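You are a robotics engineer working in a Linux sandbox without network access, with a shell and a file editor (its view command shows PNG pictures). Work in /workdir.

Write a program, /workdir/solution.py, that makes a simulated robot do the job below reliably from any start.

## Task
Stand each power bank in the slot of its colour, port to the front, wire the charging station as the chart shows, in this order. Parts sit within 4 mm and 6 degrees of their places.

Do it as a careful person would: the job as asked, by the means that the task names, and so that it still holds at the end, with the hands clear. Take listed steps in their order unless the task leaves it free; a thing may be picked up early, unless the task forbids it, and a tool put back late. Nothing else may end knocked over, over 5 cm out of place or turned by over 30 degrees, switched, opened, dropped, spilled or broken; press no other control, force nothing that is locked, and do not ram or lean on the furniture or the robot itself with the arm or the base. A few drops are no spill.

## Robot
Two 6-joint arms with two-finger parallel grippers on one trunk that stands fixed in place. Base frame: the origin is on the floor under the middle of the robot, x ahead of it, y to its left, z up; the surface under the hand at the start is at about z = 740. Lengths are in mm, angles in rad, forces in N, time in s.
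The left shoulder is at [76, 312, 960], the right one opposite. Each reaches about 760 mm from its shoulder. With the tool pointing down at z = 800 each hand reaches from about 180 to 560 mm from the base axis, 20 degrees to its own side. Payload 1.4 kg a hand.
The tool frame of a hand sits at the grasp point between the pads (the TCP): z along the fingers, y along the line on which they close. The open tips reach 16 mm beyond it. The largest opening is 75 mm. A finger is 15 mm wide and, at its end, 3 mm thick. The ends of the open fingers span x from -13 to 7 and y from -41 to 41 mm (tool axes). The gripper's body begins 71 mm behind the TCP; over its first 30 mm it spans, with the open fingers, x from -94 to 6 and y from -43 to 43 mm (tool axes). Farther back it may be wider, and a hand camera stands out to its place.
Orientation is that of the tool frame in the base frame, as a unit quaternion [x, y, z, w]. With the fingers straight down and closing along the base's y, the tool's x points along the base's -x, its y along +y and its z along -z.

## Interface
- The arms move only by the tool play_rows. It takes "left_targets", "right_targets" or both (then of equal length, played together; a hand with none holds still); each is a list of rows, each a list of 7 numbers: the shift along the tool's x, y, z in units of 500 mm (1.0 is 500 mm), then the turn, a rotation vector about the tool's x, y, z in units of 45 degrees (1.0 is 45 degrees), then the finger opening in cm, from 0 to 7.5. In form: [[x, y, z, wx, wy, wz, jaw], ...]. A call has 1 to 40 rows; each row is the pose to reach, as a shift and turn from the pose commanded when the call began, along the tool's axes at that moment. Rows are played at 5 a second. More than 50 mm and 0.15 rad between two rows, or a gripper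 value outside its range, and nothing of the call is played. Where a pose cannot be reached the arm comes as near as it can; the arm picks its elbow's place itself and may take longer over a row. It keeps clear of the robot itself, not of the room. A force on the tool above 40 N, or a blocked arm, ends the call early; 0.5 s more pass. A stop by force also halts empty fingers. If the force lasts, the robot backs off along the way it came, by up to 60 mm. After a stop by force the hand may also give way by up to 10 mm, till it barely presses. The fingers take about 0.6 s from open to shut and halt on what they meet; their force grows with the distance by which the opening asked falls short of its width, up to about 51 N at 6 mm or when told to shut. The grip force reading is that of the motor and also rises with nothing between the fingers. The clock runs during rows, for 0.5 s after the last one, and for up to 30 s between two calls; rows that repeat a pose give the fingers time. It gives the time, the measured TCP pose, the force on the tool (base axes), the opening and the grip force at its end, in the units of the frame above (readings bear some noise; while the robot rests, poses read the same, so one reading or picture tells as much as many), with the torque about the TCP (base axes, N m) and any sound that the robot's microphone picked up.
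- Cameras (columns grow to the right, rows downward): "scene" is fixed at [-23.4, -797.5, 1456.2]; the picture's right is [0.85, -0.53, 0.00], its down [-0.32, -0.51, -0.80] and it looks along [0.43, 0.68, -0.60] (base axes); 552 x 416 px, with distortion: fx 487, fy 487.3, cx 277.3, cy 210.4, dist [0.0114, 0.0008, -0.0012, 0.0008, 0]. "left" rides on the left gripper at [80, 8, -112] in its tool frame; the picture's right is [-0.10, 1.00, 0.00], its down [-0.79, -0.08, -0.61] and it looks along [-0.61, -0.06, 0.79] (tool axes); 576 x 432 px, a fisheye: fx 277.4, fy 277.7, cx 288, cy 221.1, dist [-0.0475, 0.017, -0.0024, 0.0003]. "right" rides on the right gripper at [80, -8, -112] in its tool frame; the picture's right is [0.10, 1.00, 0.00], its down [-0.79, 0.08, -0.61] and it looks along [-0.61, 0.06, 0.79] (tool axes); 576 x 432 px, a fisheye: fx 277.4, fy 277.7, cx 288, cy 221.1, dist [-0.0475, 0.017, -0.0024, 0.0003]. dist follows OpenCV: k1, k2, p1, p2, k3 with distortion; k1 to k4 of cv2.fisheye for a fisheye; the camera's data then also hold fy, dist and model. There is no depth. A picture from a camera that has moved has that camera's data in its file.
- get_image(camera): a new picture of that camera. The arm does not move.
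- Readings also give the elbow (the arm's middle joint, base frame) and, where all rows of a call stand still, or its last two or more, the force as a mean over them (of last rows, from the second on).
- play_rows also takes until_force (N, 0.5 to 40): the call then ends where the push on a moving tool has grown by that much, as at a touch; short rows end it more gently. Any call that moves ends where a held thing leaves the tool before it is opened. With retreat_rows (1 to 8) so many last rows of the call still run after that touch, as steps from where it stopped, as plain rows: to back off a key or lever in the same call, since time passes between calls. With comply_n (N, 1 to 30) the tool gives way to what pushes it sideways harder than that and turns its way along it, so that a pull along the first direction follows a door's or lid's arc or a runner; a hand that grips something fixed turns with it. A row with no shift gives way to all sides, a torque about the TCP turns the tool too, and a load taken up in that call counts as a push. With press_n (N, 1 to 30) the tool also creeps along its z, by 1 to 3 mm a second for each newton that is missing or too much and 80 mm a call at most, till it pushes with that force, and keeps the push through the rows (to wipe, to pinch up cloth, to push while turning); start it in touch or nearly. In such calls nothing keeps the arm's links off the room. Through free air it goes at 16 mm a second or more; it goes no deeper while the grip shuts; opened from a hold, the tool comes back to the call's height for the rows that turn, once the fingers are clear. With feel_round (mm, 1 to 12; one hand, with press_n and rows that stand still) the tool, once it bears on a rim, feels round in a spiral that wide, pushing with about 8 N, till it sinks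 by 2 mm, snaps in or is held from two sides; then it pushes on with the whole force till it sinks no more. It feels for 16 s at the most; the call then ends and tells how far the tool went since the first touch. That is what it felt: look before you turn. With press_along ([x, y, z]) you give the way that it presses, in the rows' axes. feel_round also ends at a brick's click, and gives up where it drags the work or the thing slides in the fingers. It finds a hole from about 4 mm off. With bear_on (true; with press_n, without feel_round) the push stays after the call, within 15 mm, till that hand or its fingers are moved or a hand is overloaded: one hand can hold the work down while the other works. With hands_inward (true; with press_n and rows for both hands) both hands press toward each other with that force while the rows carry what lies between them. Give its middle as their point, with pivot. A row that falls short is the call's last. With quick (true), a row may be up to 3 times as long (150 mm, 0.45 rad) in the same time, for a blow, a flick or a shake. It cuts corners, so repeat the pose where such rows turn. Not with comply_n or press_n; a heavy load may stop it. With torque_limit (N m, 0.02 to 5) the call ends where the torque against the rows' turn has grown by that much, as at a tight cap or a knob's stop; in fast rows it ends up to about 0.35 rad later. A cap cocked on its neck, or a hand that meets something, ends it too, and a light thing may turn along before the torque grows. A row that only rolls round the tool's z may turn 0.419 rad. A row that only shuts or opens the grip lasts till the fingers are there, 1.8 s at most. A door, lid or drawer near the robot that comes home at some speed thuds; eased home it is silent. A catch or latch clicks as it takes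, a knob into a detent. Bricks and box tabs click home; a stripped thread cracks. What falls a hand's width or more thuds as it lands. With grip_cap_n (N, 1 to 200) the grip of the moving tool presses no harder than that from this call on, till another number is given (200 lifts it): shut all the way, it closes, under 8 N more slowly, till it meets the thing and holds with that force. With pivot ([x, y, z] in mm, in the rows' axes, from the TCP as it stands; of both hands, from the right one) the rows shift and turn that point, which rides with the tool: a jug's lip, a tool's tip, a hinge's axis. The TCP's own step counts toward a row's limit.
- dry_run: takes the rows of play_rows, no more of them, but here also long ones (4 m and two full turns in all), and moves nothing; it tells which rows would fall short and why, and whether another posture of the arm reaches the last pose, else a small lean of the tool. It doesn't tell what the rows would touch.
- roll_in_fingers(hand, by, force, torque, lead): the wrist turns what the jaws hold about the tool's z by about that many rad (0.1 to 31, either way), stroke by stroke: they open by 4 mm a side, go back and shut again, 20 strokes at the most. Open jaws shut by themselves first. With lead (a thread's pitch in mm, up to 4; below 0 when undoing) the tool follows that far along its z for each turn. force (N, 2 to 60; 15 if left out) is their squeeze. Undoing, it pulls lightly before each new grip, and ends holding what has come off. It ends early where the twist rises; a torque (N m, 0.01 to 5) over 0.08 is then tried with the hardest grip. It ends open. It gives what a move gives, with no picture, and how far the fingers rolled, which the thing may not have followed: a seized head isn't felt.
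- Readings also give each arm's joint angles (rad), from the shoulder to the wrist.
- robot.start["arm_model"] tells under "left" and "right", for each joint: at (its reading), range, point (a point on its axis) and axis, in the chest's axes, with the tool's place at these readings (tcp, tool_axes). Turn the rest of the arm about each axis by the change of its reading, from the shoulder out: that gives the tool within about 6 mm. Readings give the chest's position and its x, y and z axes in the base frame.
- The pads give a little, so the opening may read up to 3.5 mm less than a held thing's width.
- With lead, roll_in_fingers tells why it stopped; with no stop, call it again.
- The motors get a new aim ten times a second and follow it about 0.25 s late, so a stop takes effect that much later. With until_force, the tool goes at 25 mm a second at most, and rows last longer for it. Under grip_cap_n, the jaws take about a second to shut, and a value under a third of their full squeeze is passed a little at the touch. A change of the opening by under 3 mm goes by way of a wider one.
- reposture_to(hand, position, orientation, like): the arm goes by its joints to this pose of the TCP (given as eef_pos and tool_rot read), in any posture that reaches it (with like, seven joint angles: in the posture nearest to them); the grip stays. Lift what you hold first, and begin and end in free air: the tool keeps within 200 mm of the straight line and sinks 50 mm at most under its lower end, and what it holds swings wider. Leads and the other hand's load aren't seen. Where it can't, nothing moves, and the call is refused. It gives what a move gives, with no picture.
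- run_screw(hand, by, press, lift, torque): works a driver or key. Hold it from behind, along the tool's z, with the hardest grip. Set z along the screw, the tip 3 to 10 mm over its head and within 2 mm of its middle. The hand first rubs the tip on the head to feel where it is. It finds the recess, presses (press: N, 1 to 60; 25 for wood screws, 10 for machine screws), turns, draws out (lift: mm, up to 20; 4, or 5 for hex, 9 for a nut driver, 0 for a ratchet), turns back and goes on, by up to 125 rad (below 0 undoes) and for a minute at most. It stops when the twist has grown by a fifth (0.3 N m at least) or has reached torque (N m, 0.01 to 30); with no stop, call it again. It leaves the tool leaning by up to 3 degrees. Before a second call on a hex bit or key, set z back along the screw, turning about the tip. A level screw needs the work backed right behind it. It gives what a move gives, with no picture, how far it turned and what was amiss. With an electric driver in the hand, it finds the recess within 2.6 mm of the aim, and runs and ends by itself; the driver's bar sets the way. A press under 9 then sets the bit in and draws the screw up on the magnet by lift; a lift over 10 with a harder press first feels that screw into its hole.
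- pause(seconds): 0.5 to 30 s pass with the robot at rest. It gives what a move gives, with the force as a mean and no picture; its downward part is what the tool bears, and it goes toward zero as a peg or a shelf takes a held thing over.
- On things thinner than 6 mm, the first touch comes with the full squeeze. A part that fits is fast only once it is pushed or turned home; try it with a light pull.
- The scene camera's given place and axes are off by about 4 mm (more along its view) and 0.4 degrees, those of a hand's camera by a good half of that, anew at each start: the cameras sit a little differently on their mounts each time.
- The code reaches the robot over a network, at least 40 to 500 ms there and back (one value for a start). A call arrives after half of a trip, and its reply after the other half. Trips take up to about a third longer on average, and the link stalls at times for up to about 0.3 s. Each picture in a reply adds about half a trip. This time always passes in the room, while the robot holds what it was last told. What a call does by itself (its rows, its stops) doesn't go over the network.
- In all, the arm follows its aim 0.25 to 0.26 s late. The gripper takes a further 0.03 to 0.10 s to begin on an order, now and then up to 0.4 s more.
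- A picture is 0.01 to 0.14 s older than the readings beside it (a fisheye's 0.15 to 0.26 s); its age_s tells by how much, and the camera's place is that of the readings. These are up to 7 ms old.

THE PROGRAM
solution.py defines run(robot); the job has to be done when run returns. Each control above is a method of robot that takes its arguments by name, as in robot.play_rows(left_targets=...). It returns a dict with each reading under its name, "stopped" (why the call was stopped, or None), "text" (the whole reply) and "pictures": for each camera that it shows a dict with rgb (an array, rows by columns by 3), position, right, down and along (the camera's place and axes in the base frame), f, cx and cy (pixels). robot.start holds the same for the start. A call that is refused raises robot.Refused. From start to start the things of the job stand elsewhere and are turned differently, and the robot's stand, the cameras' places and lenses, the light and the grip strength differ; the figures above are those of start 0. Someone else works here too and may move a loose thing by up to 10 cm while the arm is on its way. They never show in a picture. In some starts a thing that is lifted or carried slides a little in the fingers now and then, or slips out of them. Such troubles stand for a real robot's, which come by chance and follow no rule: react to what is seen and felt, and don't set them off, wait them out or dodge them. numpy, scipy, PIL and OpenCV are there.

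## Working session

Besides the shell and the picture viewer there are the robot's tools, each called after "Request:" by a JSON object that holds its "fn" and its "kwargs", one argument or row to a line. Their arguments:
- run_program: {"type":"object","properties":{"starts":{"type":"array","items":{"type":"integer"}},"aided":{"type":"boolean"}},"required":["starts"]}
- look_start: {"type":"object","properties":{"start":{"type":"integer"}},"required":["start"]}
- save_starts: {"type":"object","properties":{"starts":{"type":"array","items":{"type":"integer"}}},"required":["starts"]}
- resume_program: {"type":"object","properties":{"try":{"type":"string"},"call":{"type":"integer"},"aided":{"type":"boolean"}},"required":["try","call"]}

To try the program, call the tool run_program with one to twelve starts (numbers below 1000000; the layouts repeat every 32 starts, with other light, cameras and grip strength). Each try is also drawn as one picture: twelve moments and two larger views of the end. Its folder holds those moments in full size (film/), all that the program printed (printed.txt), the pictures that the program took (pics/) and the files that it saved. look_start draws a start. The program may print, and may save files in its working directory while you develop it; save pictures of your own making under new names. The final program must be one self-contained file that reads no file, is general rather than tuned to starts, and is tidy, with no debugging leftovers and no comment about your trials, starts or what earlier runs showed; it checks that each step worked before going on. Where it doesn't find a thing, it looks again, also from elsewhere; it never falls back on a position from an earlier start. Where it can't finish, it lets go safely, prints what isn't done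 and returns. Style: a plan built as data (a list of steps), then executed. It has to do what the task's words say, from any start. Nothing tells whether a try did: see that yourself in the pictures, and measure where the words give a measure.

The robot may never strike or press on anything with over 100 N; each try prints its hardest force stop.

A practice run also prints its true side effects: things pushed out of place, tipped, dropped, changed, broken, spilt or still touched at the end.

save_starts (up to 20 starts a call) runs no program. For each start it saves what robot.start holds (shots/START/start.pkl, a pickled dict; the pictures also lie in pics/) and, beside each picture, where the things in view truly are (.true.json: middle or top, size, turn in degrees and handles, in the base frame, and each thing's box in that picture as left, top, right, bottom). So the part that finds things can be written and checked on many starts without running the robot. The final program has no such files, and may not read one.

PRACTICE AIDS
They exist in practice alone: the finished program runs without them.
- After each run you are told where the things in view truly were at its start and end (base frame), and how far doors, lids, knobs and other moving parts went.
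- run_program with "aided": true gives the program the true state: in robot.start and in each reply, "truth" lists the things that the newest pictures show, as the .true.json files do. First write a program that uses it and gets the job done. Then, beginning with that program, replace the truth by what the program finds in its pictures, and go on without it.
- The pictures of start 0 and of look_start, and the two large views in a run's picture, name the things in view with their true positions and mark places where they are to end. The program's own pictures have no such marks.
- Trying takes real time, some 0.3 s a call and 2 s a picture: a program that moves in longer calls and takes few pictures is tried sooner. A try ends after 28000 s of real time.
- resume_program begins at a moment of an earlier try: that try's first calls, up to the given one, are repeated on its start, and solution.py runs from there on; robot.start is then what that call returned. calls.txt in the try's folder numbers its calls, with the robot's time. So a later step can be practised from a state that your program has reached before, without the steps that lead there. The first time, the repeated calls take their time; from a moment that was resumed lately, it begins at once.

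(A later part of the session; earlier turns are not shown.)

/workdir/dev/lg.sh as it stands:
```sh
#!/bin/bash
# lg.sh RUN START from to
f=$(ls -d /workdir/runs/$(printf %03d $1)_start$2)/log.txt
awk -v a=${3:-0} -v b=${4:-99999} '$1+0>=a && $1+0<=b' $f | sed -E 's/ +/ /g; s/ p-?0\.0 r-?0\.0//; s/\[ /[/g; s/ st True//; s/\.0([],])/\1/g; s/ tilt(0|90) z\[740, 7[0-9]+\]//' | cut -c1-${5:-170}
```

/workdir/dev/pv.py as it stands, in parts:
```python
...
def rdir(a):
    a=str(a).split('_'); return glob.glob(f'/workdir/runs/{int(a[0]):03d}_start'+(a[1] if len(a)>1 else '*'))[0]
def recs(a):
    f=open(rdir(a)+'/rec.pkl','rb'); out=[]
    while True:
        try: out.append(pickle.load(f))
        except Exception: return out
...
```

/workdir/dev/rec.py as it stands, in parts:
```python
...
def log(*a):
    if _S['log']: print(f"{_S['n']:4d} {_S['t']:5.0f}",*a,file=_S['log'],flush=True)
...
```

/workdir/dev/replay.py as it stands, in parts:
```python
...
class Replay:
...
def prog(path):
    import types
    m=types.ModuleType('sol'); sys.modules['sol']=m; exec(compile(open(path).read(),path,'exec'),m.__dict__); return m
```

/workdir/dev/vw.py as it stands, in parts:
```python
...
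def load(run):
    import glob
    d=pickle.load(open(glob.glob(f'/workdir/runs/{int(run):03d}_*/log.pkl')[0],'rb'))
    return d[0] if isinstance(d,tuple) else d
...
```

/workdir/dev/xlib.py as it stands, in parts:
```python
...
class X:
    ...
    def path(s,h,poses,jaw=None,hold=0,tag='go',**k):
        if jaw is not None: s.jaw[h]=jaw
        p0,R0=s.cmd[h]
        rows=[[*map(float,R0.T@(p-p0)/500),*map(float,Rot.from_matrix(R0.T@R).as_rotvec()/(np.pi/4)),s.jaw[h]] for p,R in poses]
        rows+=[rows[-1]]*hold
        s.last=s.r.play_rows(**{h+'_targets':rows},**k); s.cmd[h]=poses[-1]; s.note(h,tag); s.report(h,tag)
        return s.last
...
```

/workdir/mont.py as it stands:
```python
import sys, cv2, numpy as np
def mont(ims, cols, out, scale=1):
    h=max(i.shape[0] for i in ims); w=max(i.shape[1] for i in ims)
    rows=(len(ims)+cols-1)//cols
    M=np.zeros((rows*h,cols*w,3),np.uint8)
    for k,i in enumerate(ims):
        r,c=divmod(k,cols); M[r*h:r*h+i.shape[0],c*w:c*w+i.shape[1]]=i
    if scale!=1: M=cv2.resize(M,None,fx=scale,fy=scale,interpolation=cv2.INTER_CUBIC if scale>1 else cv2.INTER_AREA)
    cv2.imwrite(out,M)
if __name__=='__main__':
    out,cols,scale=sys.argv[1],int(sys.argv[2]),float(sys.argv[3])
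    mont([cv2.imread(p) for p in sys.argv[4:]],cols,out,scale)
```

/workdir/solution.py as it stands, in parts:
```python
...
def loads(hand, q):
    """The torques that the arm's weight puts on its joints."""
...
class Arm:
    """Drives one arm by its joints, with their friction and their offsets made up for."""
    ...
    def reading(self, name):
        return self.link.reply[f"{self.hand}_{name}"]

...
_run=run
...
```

View /workdir/v/b.png

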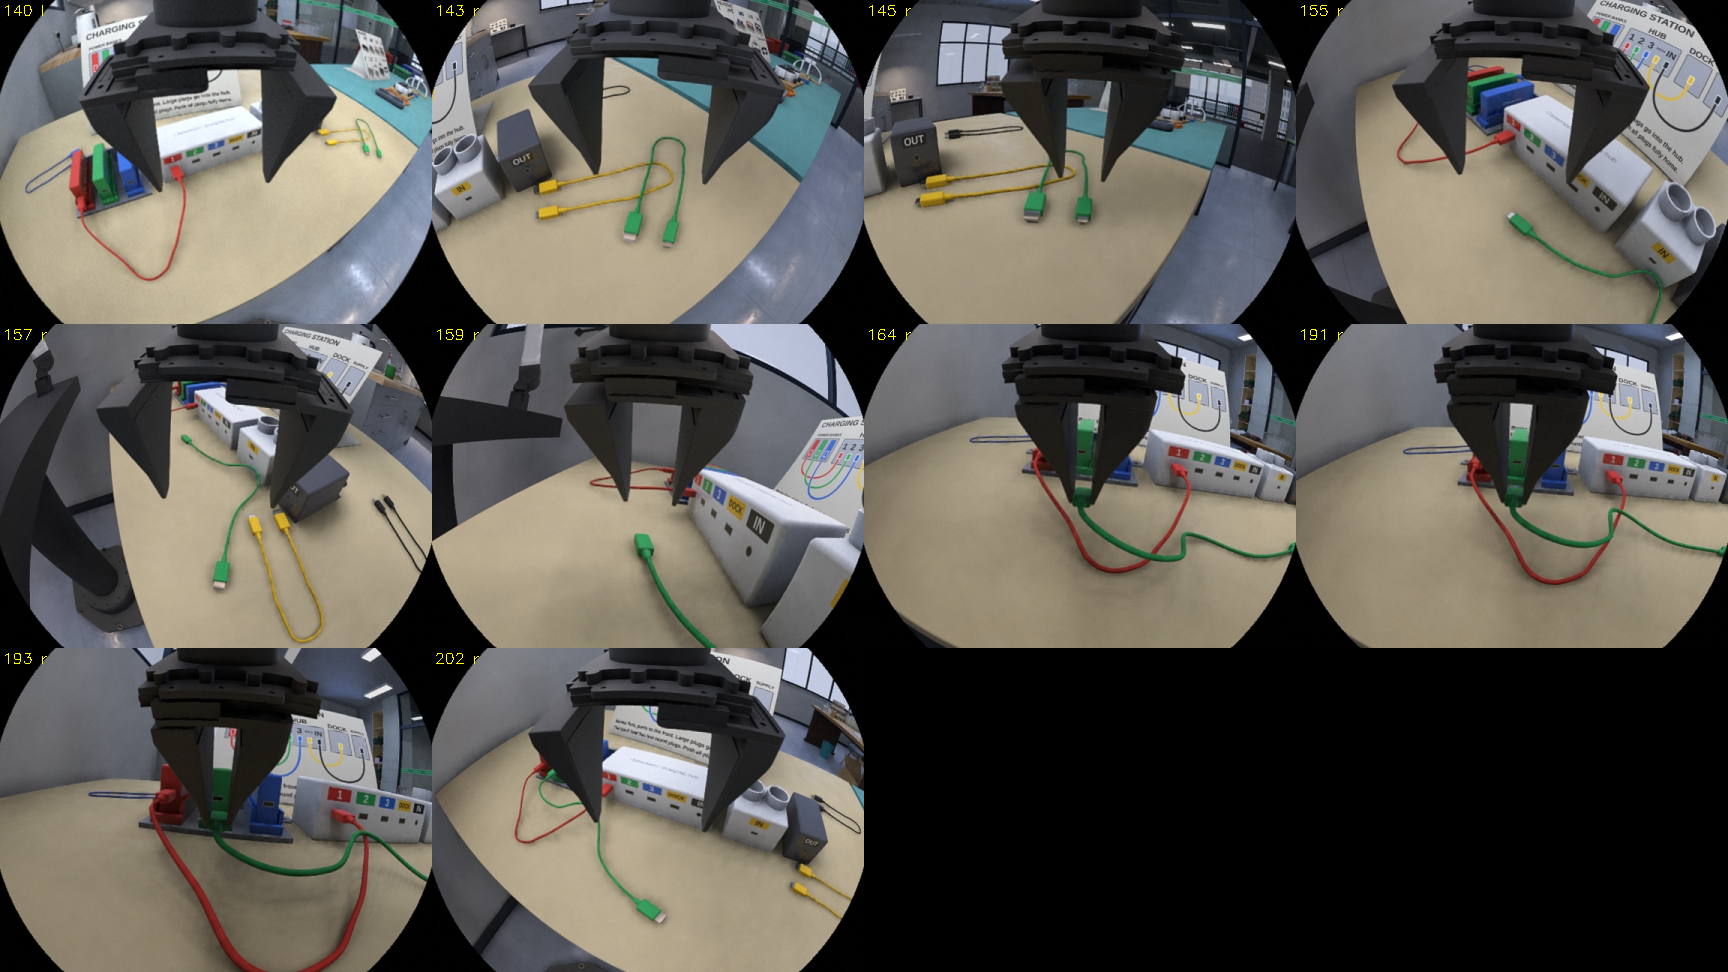

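View /workdir/v/a.png

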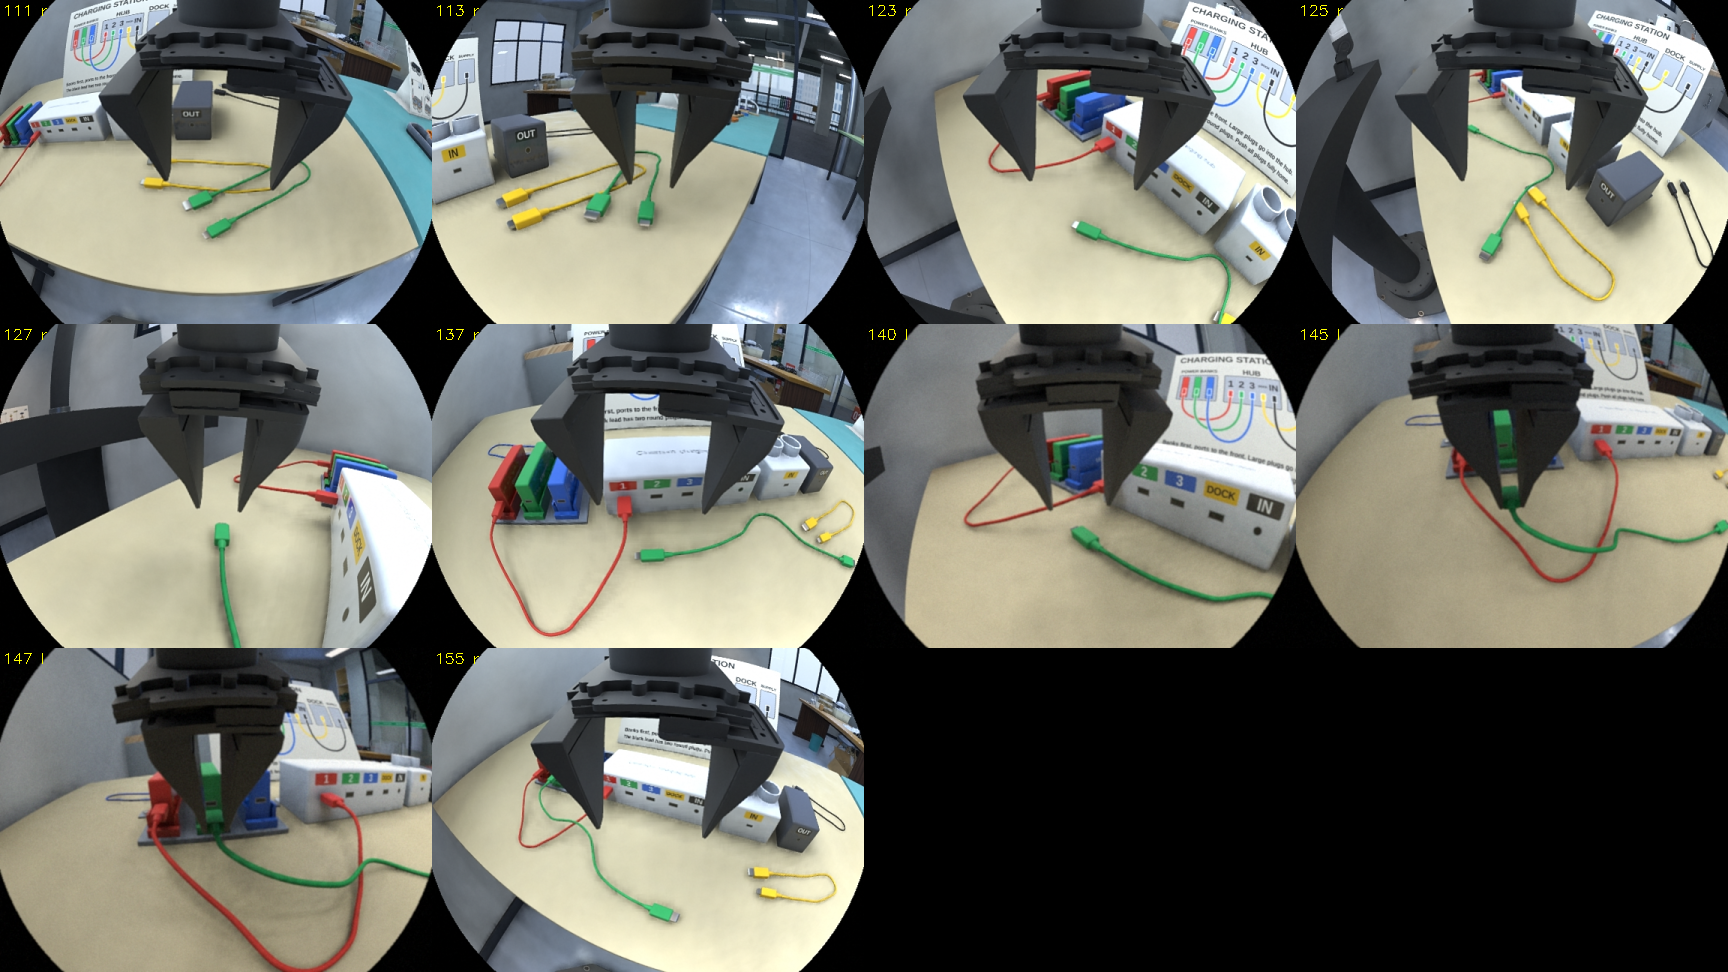

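```bash
cd /workdir && cat > dev/el.py <<'E'
import sys,glob,re,pickle,numpy as np
rows=[]
for d in sorted(sum([glob.glob(f'/workdir/runs/{int(r):03d}_start*') for r in sys.argv[1:]],[])):
    L=open(d+'/log.txt').read().split('\n'); f=open(d+'/rec.pkl','rb'); J=[]
    while True:
        try: n,k,r=pickle.load(f)
        except Exception: break
        J.append((r.get('left_joint angles'),r.get('right_joint angles')) if isinstance(r,dict) else None)
    hand=None; cur=None
    for l in L:
        if 'close_on' in l: hand=l.split('close_on')[1].split()[0]; cur=None
        if 'TOUCH' in l:
            n=int(l.split()[0]); q=J[n][hand=='right']
            v=[float(x) for x in l.split('[')[1].split(']')[0].split()]
            if cur is None: cur=dict(run=d.split('/')[-1],port=l.split('TOUCH')[1].split('[')[0].strip(),hand=hand,q=np.degrees(q),v=[]); rows.append(cur)
            cur['v'].append(v)
        if 'HEARD' in l and 'snap' in l and cur is not None: cur['ok']=1
pickle.dump(rows,open('/workdir/v/el.pkl','wb'))
rows.sort(key=lambda r:r['q'][3])
for r in rows[:22]: print(r['run'],r['port'],r['hand'],r['q'].round(),len(r['v']),r['v'][0],r.get('ok'))
for a,b in ((20,35),(35,45),(45,55),(55,70),(70,90),(90,170)):
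    R=[r for r in rows if a<=r['q'][3]<b]
    if R: V=np.array([r['v'][0] for r in R]); print(a,b,len(R),'touches',np.mean([len(r['v']) for r in R]).round(2),V.mean(0).round(1),V.std(0).round(1))
for r in rows:
    if len(r['v'])>2: print(r['run'],r['port'],r['hand'],r['q'].round(),len(r['v']),r['v'][:3],r.get('ok'))
E
python3 dev/el.py 17 18 19 20 22
```

```text
022_start36 small blue bank right [ 47.  75.   0.  29.  54. 110.  44.] 1 [1.3, 0.8, -1.4] 1
022_start51 small green bank right [ 57.  73.   0.  35.  36. 126.  52.] 8 [2.7, -2.9, -5.5] 1
020_start55 small green bank right [ 47.  71.   0.  39.  47. 113.  47.] 1 [0.6, 1.0, -1.5] 1
022_start55 small green bank right [ 48.  70.   0.  41.  46. 113.  47.] 1 [1.1, 0.9, -1.2] 1
022_start37 small green bank right [ 57.  69.   0.  44.  42. 121.  50.] 1 [0.9, 0.9, -1.0] 1
022_start55 large hub 3 left [ 47.  67.   0.  47.  44. 115.  39.] 1 [-0.6, -2.1, 0.1] 1
022_start60 small dock left [ 57.  68.   0.  48.  40. 122.  49.] 1 [0.6, 0.1, -0.8] 1
020_start39 small green bank right [ 49.  66.   0.  48.  38. 112.  43.] 1 [1.2, -1.4, -2.1] 1
022_start51 small blue bank right [ 52.  65.   0.  48.  35. 117.  48.] 1 [1.4, 0.6, -2.2] 1
020_start55 large hub 3 left [ 47.  66.   0.  49.  41. 116.  39.] 1 [-0.1, -0.6, 1.3] 1
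017_start13 small dock left [ 48.  66.   0.  53.  35. 116.  44.] 2 [-2.64, -2.81, -2.3] 1
020_start39 large hub 3 left [ 48.  63.   0.  54.  39. 112.  42.] 1 [-2.1, -0.5, -0.1] 1
018_start16 large hub DOCK right [ 44.  64.   0.  54.  40. 110.  37.] 2 [0.3, -1.0, -5.7] 1
022_start37 small blue bank right [ 52.  61.   0.  57.  40. 113.  48.] 1 [3.4, -1.5, -2.0] 1
020_start55 large hub 2 left [ 43.  61.   0.  59.  39. 112.  36.] 1 [0.2, -1.5, 0.5] 1
017_start8 small green bank right [ 52.  60.   0.  59.  39. 114.  45.] 1 [-4.33, 1.73, -2.14] 1
022_start55 large hub 2 left [ 44.  60.   0.  61.  37. 113.  36.] 1 [-1.7, -1.2, 0.8] 1
020_start55 small blue bank right [ 43.  59.   0.  62.  35. 111.  43.] 1 [1.8, -1.3, -1.3] 1
020_start39 small blue bank right [ 45.  56.   0.  68.  28. 111.  39.] 1 [2.3, -2.7, -2.9] 1
020_start39 large hub 2 left [ 45.  56.   0.  69.  28. 112.  38.] 1 [0.1, 0.2, -0.7] 1
022_start4 large hub 3 left [ 44.  54.   0.  70.  30. 112.  38.] 1 [1.6, 0.6, -1.3] 1
022_start51 large hub 3 left [ 43.  53.   0.  72.  28. 110.  41.] 1 [-0.3, 1.0, 0.4] 1
20 35 1 touches 1.0 [ 1.3  0.8 -1.4] [0. 0. 0.]
35 45 4 touches 2.75 [ 1.3 -0.  -2.3] [0.8 1.7 1.9]
45 55 8 touches 1.25 [-0.2 -1.  -1.5] [1.4 1.  2. ]
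55 70 8 touches 1.0 [ 0.4 -0.7 -1.1] [2.3 1.3 1.2]
70 90 22 touches 1.36 [ 0.1 -0.6 -0.7] [2.7 1.  1. ]
90 170 93 touches 1.86 [ 0.8 -0.2 -1.5] [1.7 0.9 1.2]
022_start51 small green bank right [ 57.  73.   0.  35.  36. 126.  52.] 8 [[2.7, -2.9, -5.5], [1.0, -3.7, -8.4], [1.3, -1.0, -3.5]] 1
022_start4 large hub 2 left [ 41.  48.   0.  83.  21. 111.  35.] 7 [[1.2, -1.0, -1.8], [-0.4, 0.1, -2.0], [-0.3, 0.0, -1.3]] 1
022_start51 large hub 1 left [ 36.  43.   0.  93.  15. 107.  34.] 3 [[2.8, 0.1, -0.5], [-1.1, -0.5, -2.5], [-0.4, 0.4, -0.9]] 1
018_start13 large hub 3 left [ 32.  42.   0.  96.  16. 105.  32.] 3 [[-1.1, 1.1, -4.1], [-0.3, 0.6, -3.6], [0.3, 1.0, -0.3]] 1
022_start55 small dock right [  6.  35.   0. 110.  10.  92.   9.] 18 [[-1.6, -0.4, -5.3], [-1.0, 0.2, -2.4], [-1.1, 0.4, -2.1]] None
022_start55 small dock right [  6.  32.   0. 115.   2.  92.  10.] 18 [[2.7, 0.3, -2.4], [3.1, -0.7, -1.4], [2.7, -0.1, -0.9]] None
022_start37 small dock right [ 15.  27.   0. 122.   5.  95.  14.] 7 [[-0.5, 1.7, -1.9], [0.6, 0.7, -2.3], [0.1, 0.8, -1.1]] None
017_start8 round hub IN right [ 23.  26.   0. 125.  -2. 102.  18.] 24 [[3.34, -0.43, -1.61], [2.92, -0.07, 0.29], [3.53, -0.32, -0.96]] None
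```

```bash
cd /workdir && dev/lg.sh 22 51 160 198 150 | grep -v "look \["; dev/lg.sh 22 4 181 214 150 | grep -v "look \["; python3 - <<'E'
import sys; sys.path.insert(0,'dev')
from pv import *
R=recs('22_51')
for i in range(163,172):
    n,k,r=R[i]; print(i,n,len(k.get('right_targets',[])),r.get('right_eef_pos'),r.get('right_joint angles'),r.get('right_contact_force'), r.get('right_elbow'))
E
```

```text
 160 371 stroke miss [-2.5 -3. 0.2] F [-4.5, -4.5, 6.8]
 161 372 shut 11.8
 162 374 holding 11.8 hold [0.4 0. -2.4] h0.0 p41.1 r0.0
 162 374 lose green large plug [-104. -44.]
 164 381 see_held True fit 1.00/16 change [1.8 -0. 0.7 0. 0.9 -0. ] open 11.8
 167 388 stroke miss [2.5 -3. -5.2] F [-6.1, -9.3, 0.4]
 167 388 TOUCH small green bank [2.7 -2.9 -5.5] -4.4
 168 390 AFTER False [-1.35 -4.26 -12.81]
 169 394 stroke miss [0.8 -4.6 -9. ] F [-5.4, -9.4, 0.2]
 169 394 TOUCH small green bank [1. -3.7 -8.4] -8.4
 172 403 STOPPED stopped in row 12 (right hand): the force on the tool passed its limit at 40 N (the readings are from after the stop); the commanded 
 174 405 AFTER False [-4.13 -9.04 -25.61]
 175 408 stroke miss [1.1 -3.1 -6.5] F [-5, -8.2, 0.4]
 175 408 TOUCH small green bank [1.3 -1. -3.5] -3.5
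 178 417 STOPPED stopped in row 9 (right hand): the force on the tool passed its limit at 40 N (the readings are from after the stop); the commanded p
 180 419 AFTER False [-6.41 -13.66 -28.97]
 181 422 stroke miss [1.1 -3.4 -7.2] F [-5.5, -8.1, 0.4]
 181 422 TOUCH small green bank [1.3 -1. -3.5] -3.5
 182 425 AFTER False [1.34 -2.43 -6.4 ]
 183 428 stroke miss [2.3 -3.4 -5.4] F [-5.1, -7.6, 0.5]
 183 428 TOUCH small green bank [2.4 -0.7 -0.8] -0.8
 184 432 STOPPED stopped in row 11 (right hand): the arm was blocked; the commanded pose is now the measured one
 186 433 AFTER False [-2.44 -6.6 -16.64]
 187 437 stroke miss [2. -3.3 -6.7] F [-5.8, -7.5, -0.2]
 187 437 TOUCH small green bank [2.1 -0.1 -2.5] -2.5
 188 440 AFTER False [-1.73 -7.71 -21.26]
 191 444 see_held True fit 1.00/16 change [-0.2 -0. -0.1 -0. 0.7 0. ] open 11.8
 194 451 stroke miss [-0.5 -1.7 -6.3] F [-5.5, -8.2, 0.1]
 194 451 TOUCH small green bank [-0.4 -1.4 -6.4] -6.4
 195 454 AFTER False [-1.4 -3.42 -11.84]
 196 457 stroke miss [-1.3 2.8 -1.5] F [-5.7, -8.6, 1]
 196 457 TOUCH small green bank [-1.5 3.7 0.3] 0.3
 197 460 HEARD snap
 197 460 AFTER True [6.18 5.78 0.2 ]
 197 460 release green small plug [-12.1 206.4 34.2] h0.1 p-0.7 r0.6
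 181 406 === connect green large plug hub 2
 183 410 found green large plug [-153.5 -76.5 3.6] h-92.3 290 turn 92 | true large [356, -117, 744] h88
 185 415 see_again True [-153.7 -78.1 3.9] h-91.7 fit 0.99/58 | true large [356, -117, 744] h88
 185 415 close_on left green large plug [353. -112.2 743.5] yaw-90 lean-33 roll-0 open 30 cost 0.0
 186 419 stroke miss [0.7 1.4 1.5] F [-4.2, 8, 4.5]
 187 420 shut 14.6
 188 422 holding 14.6 hold [-0.4 0. -0.1] h0.0 p33.1 r0.0
 190 428 see_held True fit 1.00/16 change [1.9 -0. 0.5 0. -0.7 -0. ] open 14.8
 193 435 stroke miss [1.2 -0.8 -1.5] F [-5.3, 3.8, 0.2]
 193 435 TOUCH large hub 2 [1.2 -1. -1.8] -1.3
 194 438 AFTER False [-0.53 -1.36 -1.46]
 195 441 stroke miss [-0.4 -0.3 -2. ] F [-5.7, 4.3, 1.1]
 195 441 TOUCH large hub 2 [-0.4 0.1 -2. ] -2.0
 196 445 AFTER False [-0.68 -1.12 -1.78]
 197 448 stroke miss [-0.3 -0.4 -1.9] F [-5.6, 4.9, 0.7]
 197 448 TOUCH large hub 2 [-0.3 0. -1.3] -1.3
 198 451 AFTER False [-0.25 -0.22 -1.52]
 199 454 stroke miss [-0.3 0.2 -1.7] F [-5.4, 3.8, 0.9]
 199 454 TOUCH large hub 2 [-0.3 0.4 -0.4] -0.4
 200 457 AFTER False [0.65 0.52 -0.26]
 201 460 stroke miss [-0.4 -0.7 -2.5] F [-6, 4, -0.3]
 201 460 TOUCH large hub 2 [-0.4 -0.8 -0.8] -0.8
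 202 464 AFTER False [-0.34 -1.45 -0.71]
 203 467 stroke miss [-0.2 -1.1 -2. ] F [-5.8, 3.5, 0.4]
 203 467 TOUCH large hub 2 [-0.2 -0.8 0.3] 0.3
 204 470 AFTER False [-0.2 -1.21 0.48]
 207 475 see_held True fit 1.00/16 change [0.4 -0. 0.1 0. 0.4 -0. ] open 14.6
 210 482 stroke miss [0.3 0.2 -0.2] F [-6.6, 4.5, 1.6]
 210 482 TOUCH large hub 2 [0.3 0.4 -2.3] -2.1
 211 485 HEARD snap
 211 485 AFTER True [7.89 -0.23 -0.31]
 211 485 release green large plug [-13.1 37.6 31.4] h0.4 p-0.7 r-0.2
 214 490 === connect blue large plug hub 3
163 play_rows 33 [368.3, 198.2, 814.4] [1.093, 1.148, 0.0, 0.761, 0.834, 2.059, 1.059] [2.1, 2.8, 1.3] [180.1, -69.1, 1068.1]
164 get_image 0 None None None None
165 play_rows 11 [434.7, 200.5, 815.1] [1.044, 1.182, 0.0, 0.801, 0.553, 2.22, 0.937] [0.4, 2.3, 2.3] [193.0, -72.0, 1060.0]
166 get_image 0 None None None None
167 play_rows 10 [462.9, 196.8, 815.3] [0.998, 1.274, 0.0, 0.618, 0.625, 2.199, 0.899] [-6.1, -9.3, 0.4] [206.8, -71.0, 1036.8]
168 play_rows 11 [461.4, 196.9, 808.3] [1.002, 1.285, 0.0, 0.621, 0.616, 2.203, 0.902] [5.2, 9.4, 0.8] [207.0, -69.9, 1034.0]
169 play_rows 13 [464.7, 196.2, 811.5] [0.997, 1.307, 0.0, 0.562, 0.656, 2.199, 0.894] [-5.4, -9.4, 0.2] [209.1, -69.1, 1028.8]
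170 play_rows 11 [464.6, 197.8, 807.9] [0.998, 1.323, 0.0, 0.546, 0.654, 2.201, 0.895] [4.6, 7.4, 3.2] [209.9, -68.0, 1025.0]
171 play_rows 13 [466.3, 200.5, 807.7] [0.998, 1.346, 0.0, 0.504, 0.667, 2.201, 0.895] [0.1, -0.2, 0.0] [210.1, -66.9, 1019.0]
```

```bash
cd /workdir && dev/lg.sh 22 51 15 60 150 | grep -v "look \["; echo; dev/lg.sh 22 4 15 90 150 | grep -v "look \[" | awk '$1<62 || $1>79'; echo;  dev/lg.sh 22 60 255 262 150
```

```text
 15 34 station [494.4 -36.3 739.8] h-1.3 chart [219.7 35. 0.2] h-7.3 p-0.0 r0.0
 15 34 red bank [30. 377.8 28.2] h6.6 320 
 15 34 green bank [60.2 504.3 28.2] h-74.8 397 
 15 34 blue bank [46. 318. 28.2] h3.0 261 
 15 34 red large plug None 
 15 34 red small plug [-98. 309. 4.7] h-68.1 284 
 15 34 green large plug None 
 15 34 green small plug None 
 15 34 blue large plug [156. 279.4 4.7] h-72.7 351 
 15 34 blue small plug [195.6 290.9 4.7] h-72.3 378 
 15 34 yellow large plug [-15.4 -301.9 4.7] h77.6 249 
 15 34 yellow small plug [-52.7 -290.8 4.7] h76.0 239 
 15 34 black round plug None 
 15 34 black round plug None 
 15 34 === stand blue bank
 17 41 found blue bank [40.9 320. 28.2] h2.9 227 turn -3 | true power [550, 279, 768] h3
 19 46 look_for_port True [41.2 319.9 28. ] h3.2 | true power [550, 279, 768] h3
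 21 50 see_again True [43. 319.3 27.3] h3.2 fit 0.94/75 | true power [550, 279, 768] h3
 21 50 close_on left blue bank [543.6 278.3 775.2] yaw2 lean-15 roll-0 open 46 cost 0.0
 22 53 stroke miss [-1.7 0.4 -2.8] F [-0.2, -0.3, 1.8]
 23 55 shut 21.7
 24 56 holding 22.3 hold [0.4 0. -5.1] h0.0 p15.0 r-0.0
 26 60 see_held False fit 0.48/19 change [0. 0. 0. 0. 0. 0.] open 21.7
 27 63 stroke miss [-5.8 -1.7 -2.2] F [3.4, -1.8, 11.2]
 28 67 stroke miss [-6.2 -1.6 -2.2] F [5.1, -2, 12.6]
 29 71 stroke miss [-5.3 -3. -2. ] F [4.1, -2.9, 12.3]
 30 74 stroke miss [-7.8 0.1 -2.3] F [2.3, -0.6, 10.3]
 31 78 stroke miss [-7.5 -1.5 -2.4] F [1.3, -0.5, 9.9]
 32 82 stroke miss [-6.1 -4.2 -2.3] F [5, -2.3, 12.2]
 33 86 stroke miss [-8. 0.5 -2.9] F [2.9, -0.5, 10.5]
 34 89 stroke miss [-7.4 -2.2 -2.4] F [3, -0.5, 10.4]
 35 93 stroke miss [-7.5 -0.6 -2.5] F [2.3, -0.3, 10.3]
 35 93 TROUBLE in stand : the blue bank doesn't go into its slot
 35 93 recover
 36 94 shut 21.7
 37 97 rest blue bank [-82. 162. 28.] h0.0 [413.9 122.5 772.8] yaw-1 lean-15 roll-0
 39 101 see_held True fit 0.57/23 change [2.8 -0.1 -0.9 -0. 13.9 0.1] open 21.7
 40 106 release blue bank [-80.7 167.2 39.7] h0.1 p-0.5 r0.5
 43 110 === stand blue bank
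 45 114 found blue bank [-91.5 166.8 27.8] h-0.3 237 turn 0 | true power [418, 127, 768] h0
 47 117 see_again True [-91.8 167.7 28.6] h-0.7 fit 0.90/72 | true power [418, 127, 768] h0
 47 117 close_on left blue bank [405.6 128. 776.6] yaw-2 lean-15 roll-0 open 46 cost 0.0
 48 120 stroke miss [1. 0.5 -0.1] F [0.3, 0.1, 2.4]
 49 122 shut 21.7
 50 123 holding 21.7 hold [-2.6 0. -6.8] h0.0 p15.3 r-0.0
 52 127 see_held False fit 0.54/25 change [0. 0. 0. 0. 0. 0.] open 21.7
 53 131 stroke miss [-5.2 -1.5 -12.7] F [1, 0.3, 5.6]
 55 135 release blue bank [50.3 151.7 36.8] h-0.4 p-3.7 r0.4
 60 143 see_port blue bank True [0.81 0.59 -1.59] | true power [559, 113, 774] h0 tilt0 z[746, 802]
 60 143 === stand red bank

 15 34 station [504.9 -35.5 740. ] h1.3 chart [231.7 -33.8 -0. ] h4.0 p-0.0 r0.0
 15 34 red bank [23.9 394.6 28. ] h1.1 325 
 15 34 green bank [79.4 506.1 28. ] h-4.6 406 
 15 34 blue bank [-89.4 235.2 28. ] h-13.5 244 
 15 34 red large plug [-149.5 327.2 4.5] h-116.3 475 
 15 34 red small plug [-115.8 300.1 4.5] h-119.3 284 
 15 34 green large plug [-117.8 -281. 4.5] h117.4 279 
 15 34 green small plug None 
 15 34 blue large plug None 
 15 34 blue small plug [179.4 237.9 4.5] h-105.6 374 
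 15 34 yellow large plug [-51.2 -221.5 4.5] h91.3 280 
 15 34 yellow small plug [-93.1 -218.9 4.5] h86.6 276 
 15 34 black round plug [211.7 -323.6 5.5] h62.2 397 
 15 34 black round plug [175.6 -306.3 5.5] h62.2 370 
 15 34 === stand blue bank
 17 43 found blue bank [-88.5 235.4 27.8] h-13.2 232 turn 13 | true power [420, 195, 768] h-13
 19 47 look_for_port True [-89.9 235.5 27.6] h-13.2 | true power [420, 195, 768] h-13
 21 50 see_again True [-86.7 234.8 25.6] h-13.3 fit 0.91/73 | true power [420, 195, 768] h-13
 21 50 close_on left blue bank [411.7 197.9 774. ] yaw-12 lean-15 roll-0 open 46 cost 0.0
 22 53 stroke miss [-1.3 -0.5 -1.4] F [-0.5, -0.7, 1]
 23 55 shut 21.6
 24 56 holding 21.6 hold [-0.2 0. -6.2] h-0.0 p14.8 r0.0
 26 60 see_held True fit 0.84/39 change [-0.6 0.1 1. 0.1 0.4 0. ] open 21.6
 27 64 stroke miss [-5.3 1.4 -2.4] F [3.7, -1.3, 10.4]
 28 68 stroke miss [-7.5 1.5 -2.9] F [2.9, -0.4, 9.5]
 29 71 stroke miss [-7.4 -0.4 -2.8] F [4.1, -2.5, 11.5]
 30 75 stroke miss [-6.3 0.9 -15.1] F [1.5, -0.5, 4]
 34 83 release blue bank [56. 152.8 38. ] h-0.1 p-3.6 r0.5
 39 92 see_port blue bank False [0.83 0.61 7.78] | true power [559, 112, 778] h0 tilt5 z[746, 811]
 41 94 see_port blue bank False [0.82 1.49 7.65] | true power [559, 112, 778] h0 tilt5 z[746, 811]
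 43 98 see_port blue bank False [0.82 0.13 7.6 ] | true power [559, 112, 778] h0 tilt5 z[746, 811]
 43 98 TROUBLE in stand : the blue bank doesn't stand right
 43 98 recover
 43 98 === stand blue bank
 45 102 found blue bank [49.8 152.9 38.5] h-0.5 p5.2 r-0.1 228 turn 1 | true power [559, 112, 778] h0 tilt5 z[746, 811]
 47 105 see_again True [50.1 154.6 39.5] h-0.8 p7.0 r5.6 fit 0.66/53 | true power [559, 112, 778] h0 tilt5 z[746, 811]
 47 105 close_on left blue bank [551.3 121.1 788.4] yaw-0 lean-23 roll6 open 46 cost 0.8
 48 109 stroke miss [-4.4 0.2 -5.8] F [-2.5, 0.1, 2.2]
 49 113 stroke miss [-1.5 -1.3 -2. ] F [0.5, -1.2, 2]
 50 114 shut 21.8
 51 115 holding 21.6 hold [-5. 0. -5.1] h0.0 p30.2 r-0.0
 53 118 see_held True fit 0.75/32 change [-0.1 0.1 0.4 -0. -1.5 0. ] open 21.6
 54 122 stroke miss [-8.4 -1.2 -14.5] F [-0.2, -0.3, 3.1]
 56 126 release blue bank [51.2 151.4 35.5] h-0.3 p-3.7 r0.3
 61 133 see_port blue bank True [0.79 -0.56 -1.56] | true power [559, 112, 774] h0 tilt0 z[746, 802]
 61 133 === stand red bank
 80 172 see_port red bank True [0.73 0.56 -1.47] | true power [559, 209, 774] h0 tilt0 z[746, 802]
 80 172 === stand green bank
 82 177 found green bank [81.2 504.7 26.6] h-4.4 234 turn 4 | true power [588, 465, 768] h-5
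 84 181 see_again True [85.5 504.1 22.7] h-4.9 fit 0.89/72 | true power [588, 465, 768] h-5
 84 181 close_on left green bank [575. 474. 771.9] yaw-3 lean-15 roll-0 open 46 cost 0.0
 85 184 stroke miss [-3.4 -0.5 -6.8] F [-1, -0.9, 1.1]
 86 188 stroke miss [-7.1 -2.4 -19.7] F [3.3, 1.1, 0]
 86 188 TROUBLE in stroke : out of the left arm's reach
 86 188 recover
 86 188 === stand green bank
 88 192 found green bank [74.5 503.2 26.6] h-5.1 224 turn 5 | true power [588, 465, 768] h-5
 90 195 see_again True [81.2 504.9 25.2] h-4.8 fit 0.82/66 | true power [588, 465, 768] h-5
 90 195 close_on left green bank [570.6 474.6 774.4] yaw-3 lean-15 roll-0 open 46 cost 0.0

 255 599 === connect black round plug hub IN
 258 610 look [159. -376.] right st False
 258 610 found black round plug [161.2 -375.5 5. ] h87.1 233 turn -87 | no truth
 258 610 found black round plug [201.1 -377.5 5. ] h87.8 262 turn -88 | no truth
 260 615 see_again True [160.5 -375.4 4.6] h87.0 fit 0.98/49 | no truth
 260 615 close_on right black round plug [627.8 -357.2 742.8] yaw58 lean-33 roll0 open 36 cost 3.0
 261 618 stroke miss [-8.4 -1.5 1.9] F [-8.6, 0.5, 6]
 261 618 TROUBLE in stroke : out of the right arm's reach
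 261 618 recover
 261 618 === connect black round plug hub IN
```

```bash
cd /workdir && cat dev/replay.py | head -40; cat dev/fr.py | head -60
```

```text
# replays a recorded run through a program file:  from replay import *; g=prog(path); r=Replay('9'); g['_run'](r)
from pv import *
class Done(BaseException): pass
class Replay:
    class Refused(Exception): pass
    def __init__(s,a,stop=None,check=True): s.R=recs(a); s.start=dec(s.R[0][2]); s.n=0; s.stop=stop; s.check=check
    def __getattr__(s,name):
        def call(**k):
            s.n+=1
            if s.n>=len(s.R) or (s.stop and s.n>s.stop): raise Done
            n,k0,r=s.R[s.n]
            if n!=name: print('DIVERGED at',s.n,n,name); raise Done
            if isinstance(r,str): raise s.Refused(r)
            return dec(r)
        return call
def prog(path):
    import types
    m=types.ModuleType('sol'); sys.modules['sol']=m; exec(compile(open(path).read(),path,'exec'),m.__dict__); return m
from replay import *
import io,contextlib
np.set_printoptions(precision=2,suppress=True,linewidth=220)
def collect(a):
    m=prog(rdir(a)+'/solution.py'); r=Replay(a); of=m.Arm.follow; out=[]
    def follow(s,path,rest=2,jaw=None,free=True):
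        steps=np.diff([s.joints,*path],axis=0); of(s,path,rest,jaw,free)
        if free and rest:
            d=np.zeros(6)
            for j,mv in enumerate(steps[-5:].T):
                if (mv*mv[-1]>0).all() and abs(mv.sum())>m.WIND_UP[j]: d[j]=np.sign(mv[-1])
            out.append((r.n,s.hand,s.motors,s.aim-s.motors,d,s.held is not None and s.held.is_bank))
    m.Arm.follow=follow
    try:
        with contextlib.redirect_stdout(io.StringIO()): m._run(r)
    except Done: pass
    return out
if __name__=='__main__':
    D={a:collect(a) for a in('16_0','16_2','16_8','16_13','15_0','15_13')}
    pickle.dump(D,open('../v/fr.pkl','wb'))
```

```bash
cd /workdir/dev && cat > fr2.py <<'E'
from replay import *
import io,contextlib,sys
np.set_printoptions(precision=2,suppress=True,linewidth=220)
def collect(a):
    m=prog(rdir(a)+'/solution.py'); r=Replay(a); op=m.Arm.play; out=[]
    def play(s,aims,rest=0,jaw=None):
        st=[f.name for f in __import__('traceback').extract_stack()[-7:-1]]
        rec=dict(n=r.n+1,hand=s.hand,m0=s.motors,a0=s.aim.copy(),aims=np.array(aims),rest=rest,stack=[x for x in st if x not in('g','play')],held=s.held and s.held.kind,learnt=s.learnt.copy(),ok=False)
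        out.append(rec)
        op(s,aims,rest,jaw)
        rec.update(m1=s.motors,ok=True,loads=m.loads(s.hand,s.motors),F=s.reading('contact_force'))
    m.Arm.play=play
    try:
        with contextlib.redirect_stdout(io.StringIO()): m._run(r)
    except Done: pass
    return out
if __name__=='__main__':
    for a in sys.argv[1:]:
        d=collect(a); print(a,len(d),d[-1]['n']); pickle.dump(d,open(f'../v/plays_{a}.pkl','wb'))
E
mkdir -p /tmp/w1 /tmp/w2; (cd /tmp/w1 && PYTHONPATH=/workdir/dev python3 - <<'E'
from fr2 import *
for a in '22_4 22_51 22_60 22_36 20_39 18_13'.split():
    d=collect(a); print(a,len(d),d[-1]['n']); pickle.dump(d,open(f'/workdir/v/plays_{a}.pkl','wb'))
E
) & (cd /tmp/w2 && PYTHONPATH=/workdir/dev python3 - <<'E'
from fr2 import *
for a in '22_55 22_37 18_16 20_51 20_60 20_36 21_1 21_3'.split():
    d=collect(a); print(a,len(d),d[-1]['n']); pickle.dump(d,open(f'/workdir/v/plays_{a}.pkl','wb'))
E
); wait
```

```text
Traceback (most recent call last):
Traceback (most recent call last):
  File "<stdin>", line 1, in <module>
  File "/workdir/dev/fr2.py", line 1, in <module>
    from replay import *
  File "/workdir/dev/replay.py", line 2, in <module>
    from pv import *
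  File "/workdir/dev/pv.py", line 2, in <module>
    import sys,glob,pickle,cv2,numpy as np
ModuleNotFoundError: No module named 'cv2'
  File "<stdin>", line 1, in <module>
  File "/workdir/dev/fr2.py", line 1, in <module>
    from replay import *
  File "/workdir/dev/replay.py", line 2, in <module>
    from pv import *
  File "/workdir/dev/pv.py", line 2, in <module>
    import sys,glob,pickle,cv2,numpy as np
ModuleNotFoundError: No module named 'cv2'
```

```bash
echo $PYTHONPATH; cat > /tmp/c.py <<'E'
import sys; sys.path.insert(0,'/workdir/dev')
from fr2 import *
for a in sys.argv[1:]:
    d=collect(a); print(a,len(d),d[-1]['n']); pickle.dump(d,open(f'/workdir/v/plays_{a}.pkl','wb'))
E
(cd /tmp/w1 && python3 /tmp/c.py 22_4 22_51 22_60 22_36 20_39 18_13) & (cd /tmp/w2 && python3 /tmp/c.py 22_55 22_37 18_16 20_51 20_60 20_36 21_1 21_3); wait
```

```text
22_4 262 352
22_51 262 355
22_60 232 318
22_36 246 331
20_39 208 285
18_13 301 432
22_55 420 557
22_37 363 517
18_16 230 307
20_51 134 181
20_60 133 182
20_36 227 315
21_1 143 198
21_3 138 196
```

```bash
cd /workdir/dev && cat > fr3.py <<'E'
import pickle,numpy as np,sys
np.set_printoptions(precision=2,suppress=True,linewidth=220)
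D=pickle.load(open(f'../v/plays_{sys.argv[1]}.pkl','rb'))
for n in map(int,sys.argv[2:]):
    for r in D:
        if r['n']==n:
            print(n,r['stack'][-2:],'learnt',np.degrees(r['learnt']).ravel(),'loads',r['loads']/1000)
            print(' m0  ',np.degrees(r['m0'])); print(' a0-m0',np.degrees(r['a0']-r['m0']))
            for a in r['aims']: print('   aim-m1',np.degrees(a-r['m1']))
            print(' m1  ',np.degrees(r['m1']))
E
python3 fr3.py 22_4 85 86 27 28; python3 fr3.py 22_51 169
```

```text
85 ['close_on', 'stroke'] learnt [-0.12 -0.37 -0.24  0.09 -0.06 -0.12  0.07 -0.17 -0.21 -0.17 -0.02  0.17] loads [ 0.   13.13  5.22  0.38  0.    0.  ]
 m0   [ 17.35  67.79  32.18  63.8   -3.7  -22.81]
 a0-m0 [-0.48  1.86 -1.73  1.26 -0.95 -0.95]
   aim-m1 [ 1.58 -0.56 -4.72  3.72 -3.16 -2.74]
   aim-m1 [ 1.58 -0.56 -4.72  3.72 -3.16 -2.74]
   aim-m1 [ 0.3  -0.28 -1.94  3.15 -0.51 -0.55]
   aim-m1 [ 0.1  -0.   -1.63  2.57 -0.09 -0.14]
   aim-m1 [-0.09  0.27 -1.33  1.99  0.32  0.26]
   aim-m1 [-0.29  0.54 -1.03  1.42  0.73  0.67]
   aim-m1 [-0.45  0.81 -0.73  0.84  1.07  0.99]
   aim-m1 [-0.47  1.08 -0.42  0.27  1.07  1.01]
   aim-m1 [-0.49  1.35 -0.12 -0.31  1.08  1.03]
   aim-m1 [-0.51  1.62  0.18 -0.89  1.08  1.05]
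 m1   [ 16.87  73.89  31.42  58.15  -3.49 -22.8 ]
86 ['close_on', 'stroke'] learnt [-0.12 -0.37 -0.24  0.09 -0.06 -0.12  0.07 -0.17 -0.21 -0.17 -0.02  0.17] loads [ 0.   13.21  5.19  0.35  0.    0.  ]
 m0   [ 16.87  73.89  31.42  58.15  -3.49 -22.8 ]
 a0-m0 [-0.51  1.62  0.18 -0.89  1.08  1.05]
   aim-m1 [ 0.82 -6.69  1.42  1.08  1.    0.71]
   aim-m1 [ 0.87 -7.58  0.77  2.63  0.99  0.65]
   aim-m1 [ 1.63 -1.9  -4.65  6.21 -3.22 -3.  ]
   aim-m1 [ 1.63 -1.9  -4.65  6.21 -3.22 -3.  ]
   aim-m1 [ 0.35 -1.65 -1.81  3.17 -0.57 -0.8 ]
   aim-m1 [ 0.15 -1.41 -1.44  2.57 -0.15 -0.39]
   aim-m1 [-0.04 -1.17 -1.08  1.96  0.26  0.01]
   aim-m1 [-0.24 -0.93 -0.72  1.36  0.68  0.41]
   aim-m1 [-0.4  -0.69 -0.36  0.75  1.01  0.74]
   aim-m1 [-0.42 -0.45  0.01  0.15  1.01  0.76]
   aim-m1 [-0.44 -0.21  0.37 -0.46  1.02  0.78]
   aim-m1 [-0.46  0.03  0.73 -1.06  1.02  0.8 ]
 m1   [ 16.79  76.79  28.23  59.64  -3.43 -22.51]
27 ['stand', 'stroke'] learnt [-0.07 -0.11 -0.08  0.19 -0.02 -0.04  0.03 -0.07 -0.22 -0.04  0.01  0.1 ] loads [ 0.   11.79  5.18  0.46  0.    0.  ]
 m0   [-22.98  52.92  61.29  46.09   8.72  19.83]
 a0-m0 [-0.46  0.84  0.84 -1.44  1.11  1.02]
   aim-m1 [-0.37 -4.   -3.42  0.8   1.34  1.11]
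   aim-m1 [-0.37 -4.   -3.42  0.8   1.34  1.11]
   aim-m1 [-0.37  0.56 -0.67  0.18 -0.89 -0.53]
   aim-m1 [-0.37  0.97 -0.24 -0.45 -0.89 -0.53]
   aim-m1 [-0.37  1.33  0.2  -1.08 -0.89 -0.53]
   aim-m1 [-0.37  1.53  0.63 -1.71 -0.89 -0.53]
   aim-m1 [-0.37  1.73  1.06 -2.34 -0.89 -0.53]
   aim-m1 [-0.37  1.92  1.5  -2.97 -0.89 -0.53]
   aim-m1 [-0.37  2.12  1.93 -3.6  -0.89 -0.53]
 m1   [-23.05  53.32  63.23  43.22   8.39  19.82]
28 ['stand', 'stroke'] learnt [-0.07 -0.11 -0.08  0.19 -0.02 -0.04  0.03 -0.07 -0.22 -0.04  0.01  0.1 ] loads [ 0.   11.75  5.17  0.46  0.    0.  ]
 m0   [-23.05  53.32  63.23  43.22   8.39  19.82]
 a0-m0 [-0.37  2.12  1.93 -3.6  -0.89 -0.53]
   aim-m1 [-0.33 -2.37 -2.65  2.63 -0.82 -0.54]
   aim-m1 [-0.33 -2.69 -3.34  3.63 -0.82 -0.54]
   aim-m1 [ 0.67 -3.71 -4.06  0.96  1.41  1.11]
   aim-m1 [ 0.67 -3.71 -4.06  0.96  1.41  1.11]
   aim-m1 [-0.33  0.86 -1.31  0.33 -0.82 -0.54]
   aim-m1 [-0.33  1.26 -0.88 -0.29 -0.82 -0.54]
   aim-m1 [-0.33  1.62 -0.45 -0.92 -0.82 -0.54]
   aim-m1 [-0.33  1.82 -0.01 -1.55 -0.82 -0.54]
   aim-m1 [-0.33  2.02  0.42 -2.18 -0.82 -0.54]
   aim-m1 [-0.33  2.21  0.85 -2.81 -0.82 -0.54]
   aim-m1 [-0.33  2.41  1.29 -3.44 -0.82 -0.54]
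 m1   [-23.1   53.03  63.88  43.06   8.32  19.83]
169 ['push_in', 'stroke'] learnt [-0.19 -0.22  0.12  0.29 -0.16 -0.09  0.17 -0.15 -0.37 -0.18  0.14  0.11] loads [ 0.   13.55  5.6   0.76  0.    0.  ]
 m0   [ 57.4   73.65  35.58  35.28 -36.22 -51.68]
 a0-m0 [-0.04 -0.75 -0.17  0.44  0.15  0.07]
   aim-m1 [ 1.39 -4.98  6.85 -4.54 -1.68 -1.79]
   aim-m1 [ 1.83 -6.12  9.14 -5.39 -1.86 -2.28]
   aim-m1 [ 2.76 -8.79 11.82 -6.27 -3.72 -3.13]
   aim-m1 [ 2.76 -8.79 11.82 -6.27 -3.72 -3.13]
   aim-m1 [ 1.17 -3.3   8.05 -3.03 -0.61 -0.97]
   aim-m1 [ 0.83 -2.43  6.32 -2.39  0.01 -0.5 ]
   aim-m1 [ 0.49 -1.56  4.59 -1.75  0.53 -0.06]
   aim-m1 [ 0.16 -0.69  2.86 -1.11  0.68  0.31]
   aim-m1 [-0.18  0.19  1.13 -0.47  0.82  0.68]
   aim-m1 [-0.52  1.06 -0.6   0.17  0.97  1.05]
 m1   [ 57.08  74.91  32.2   37.57 -36.   -51.22]
```

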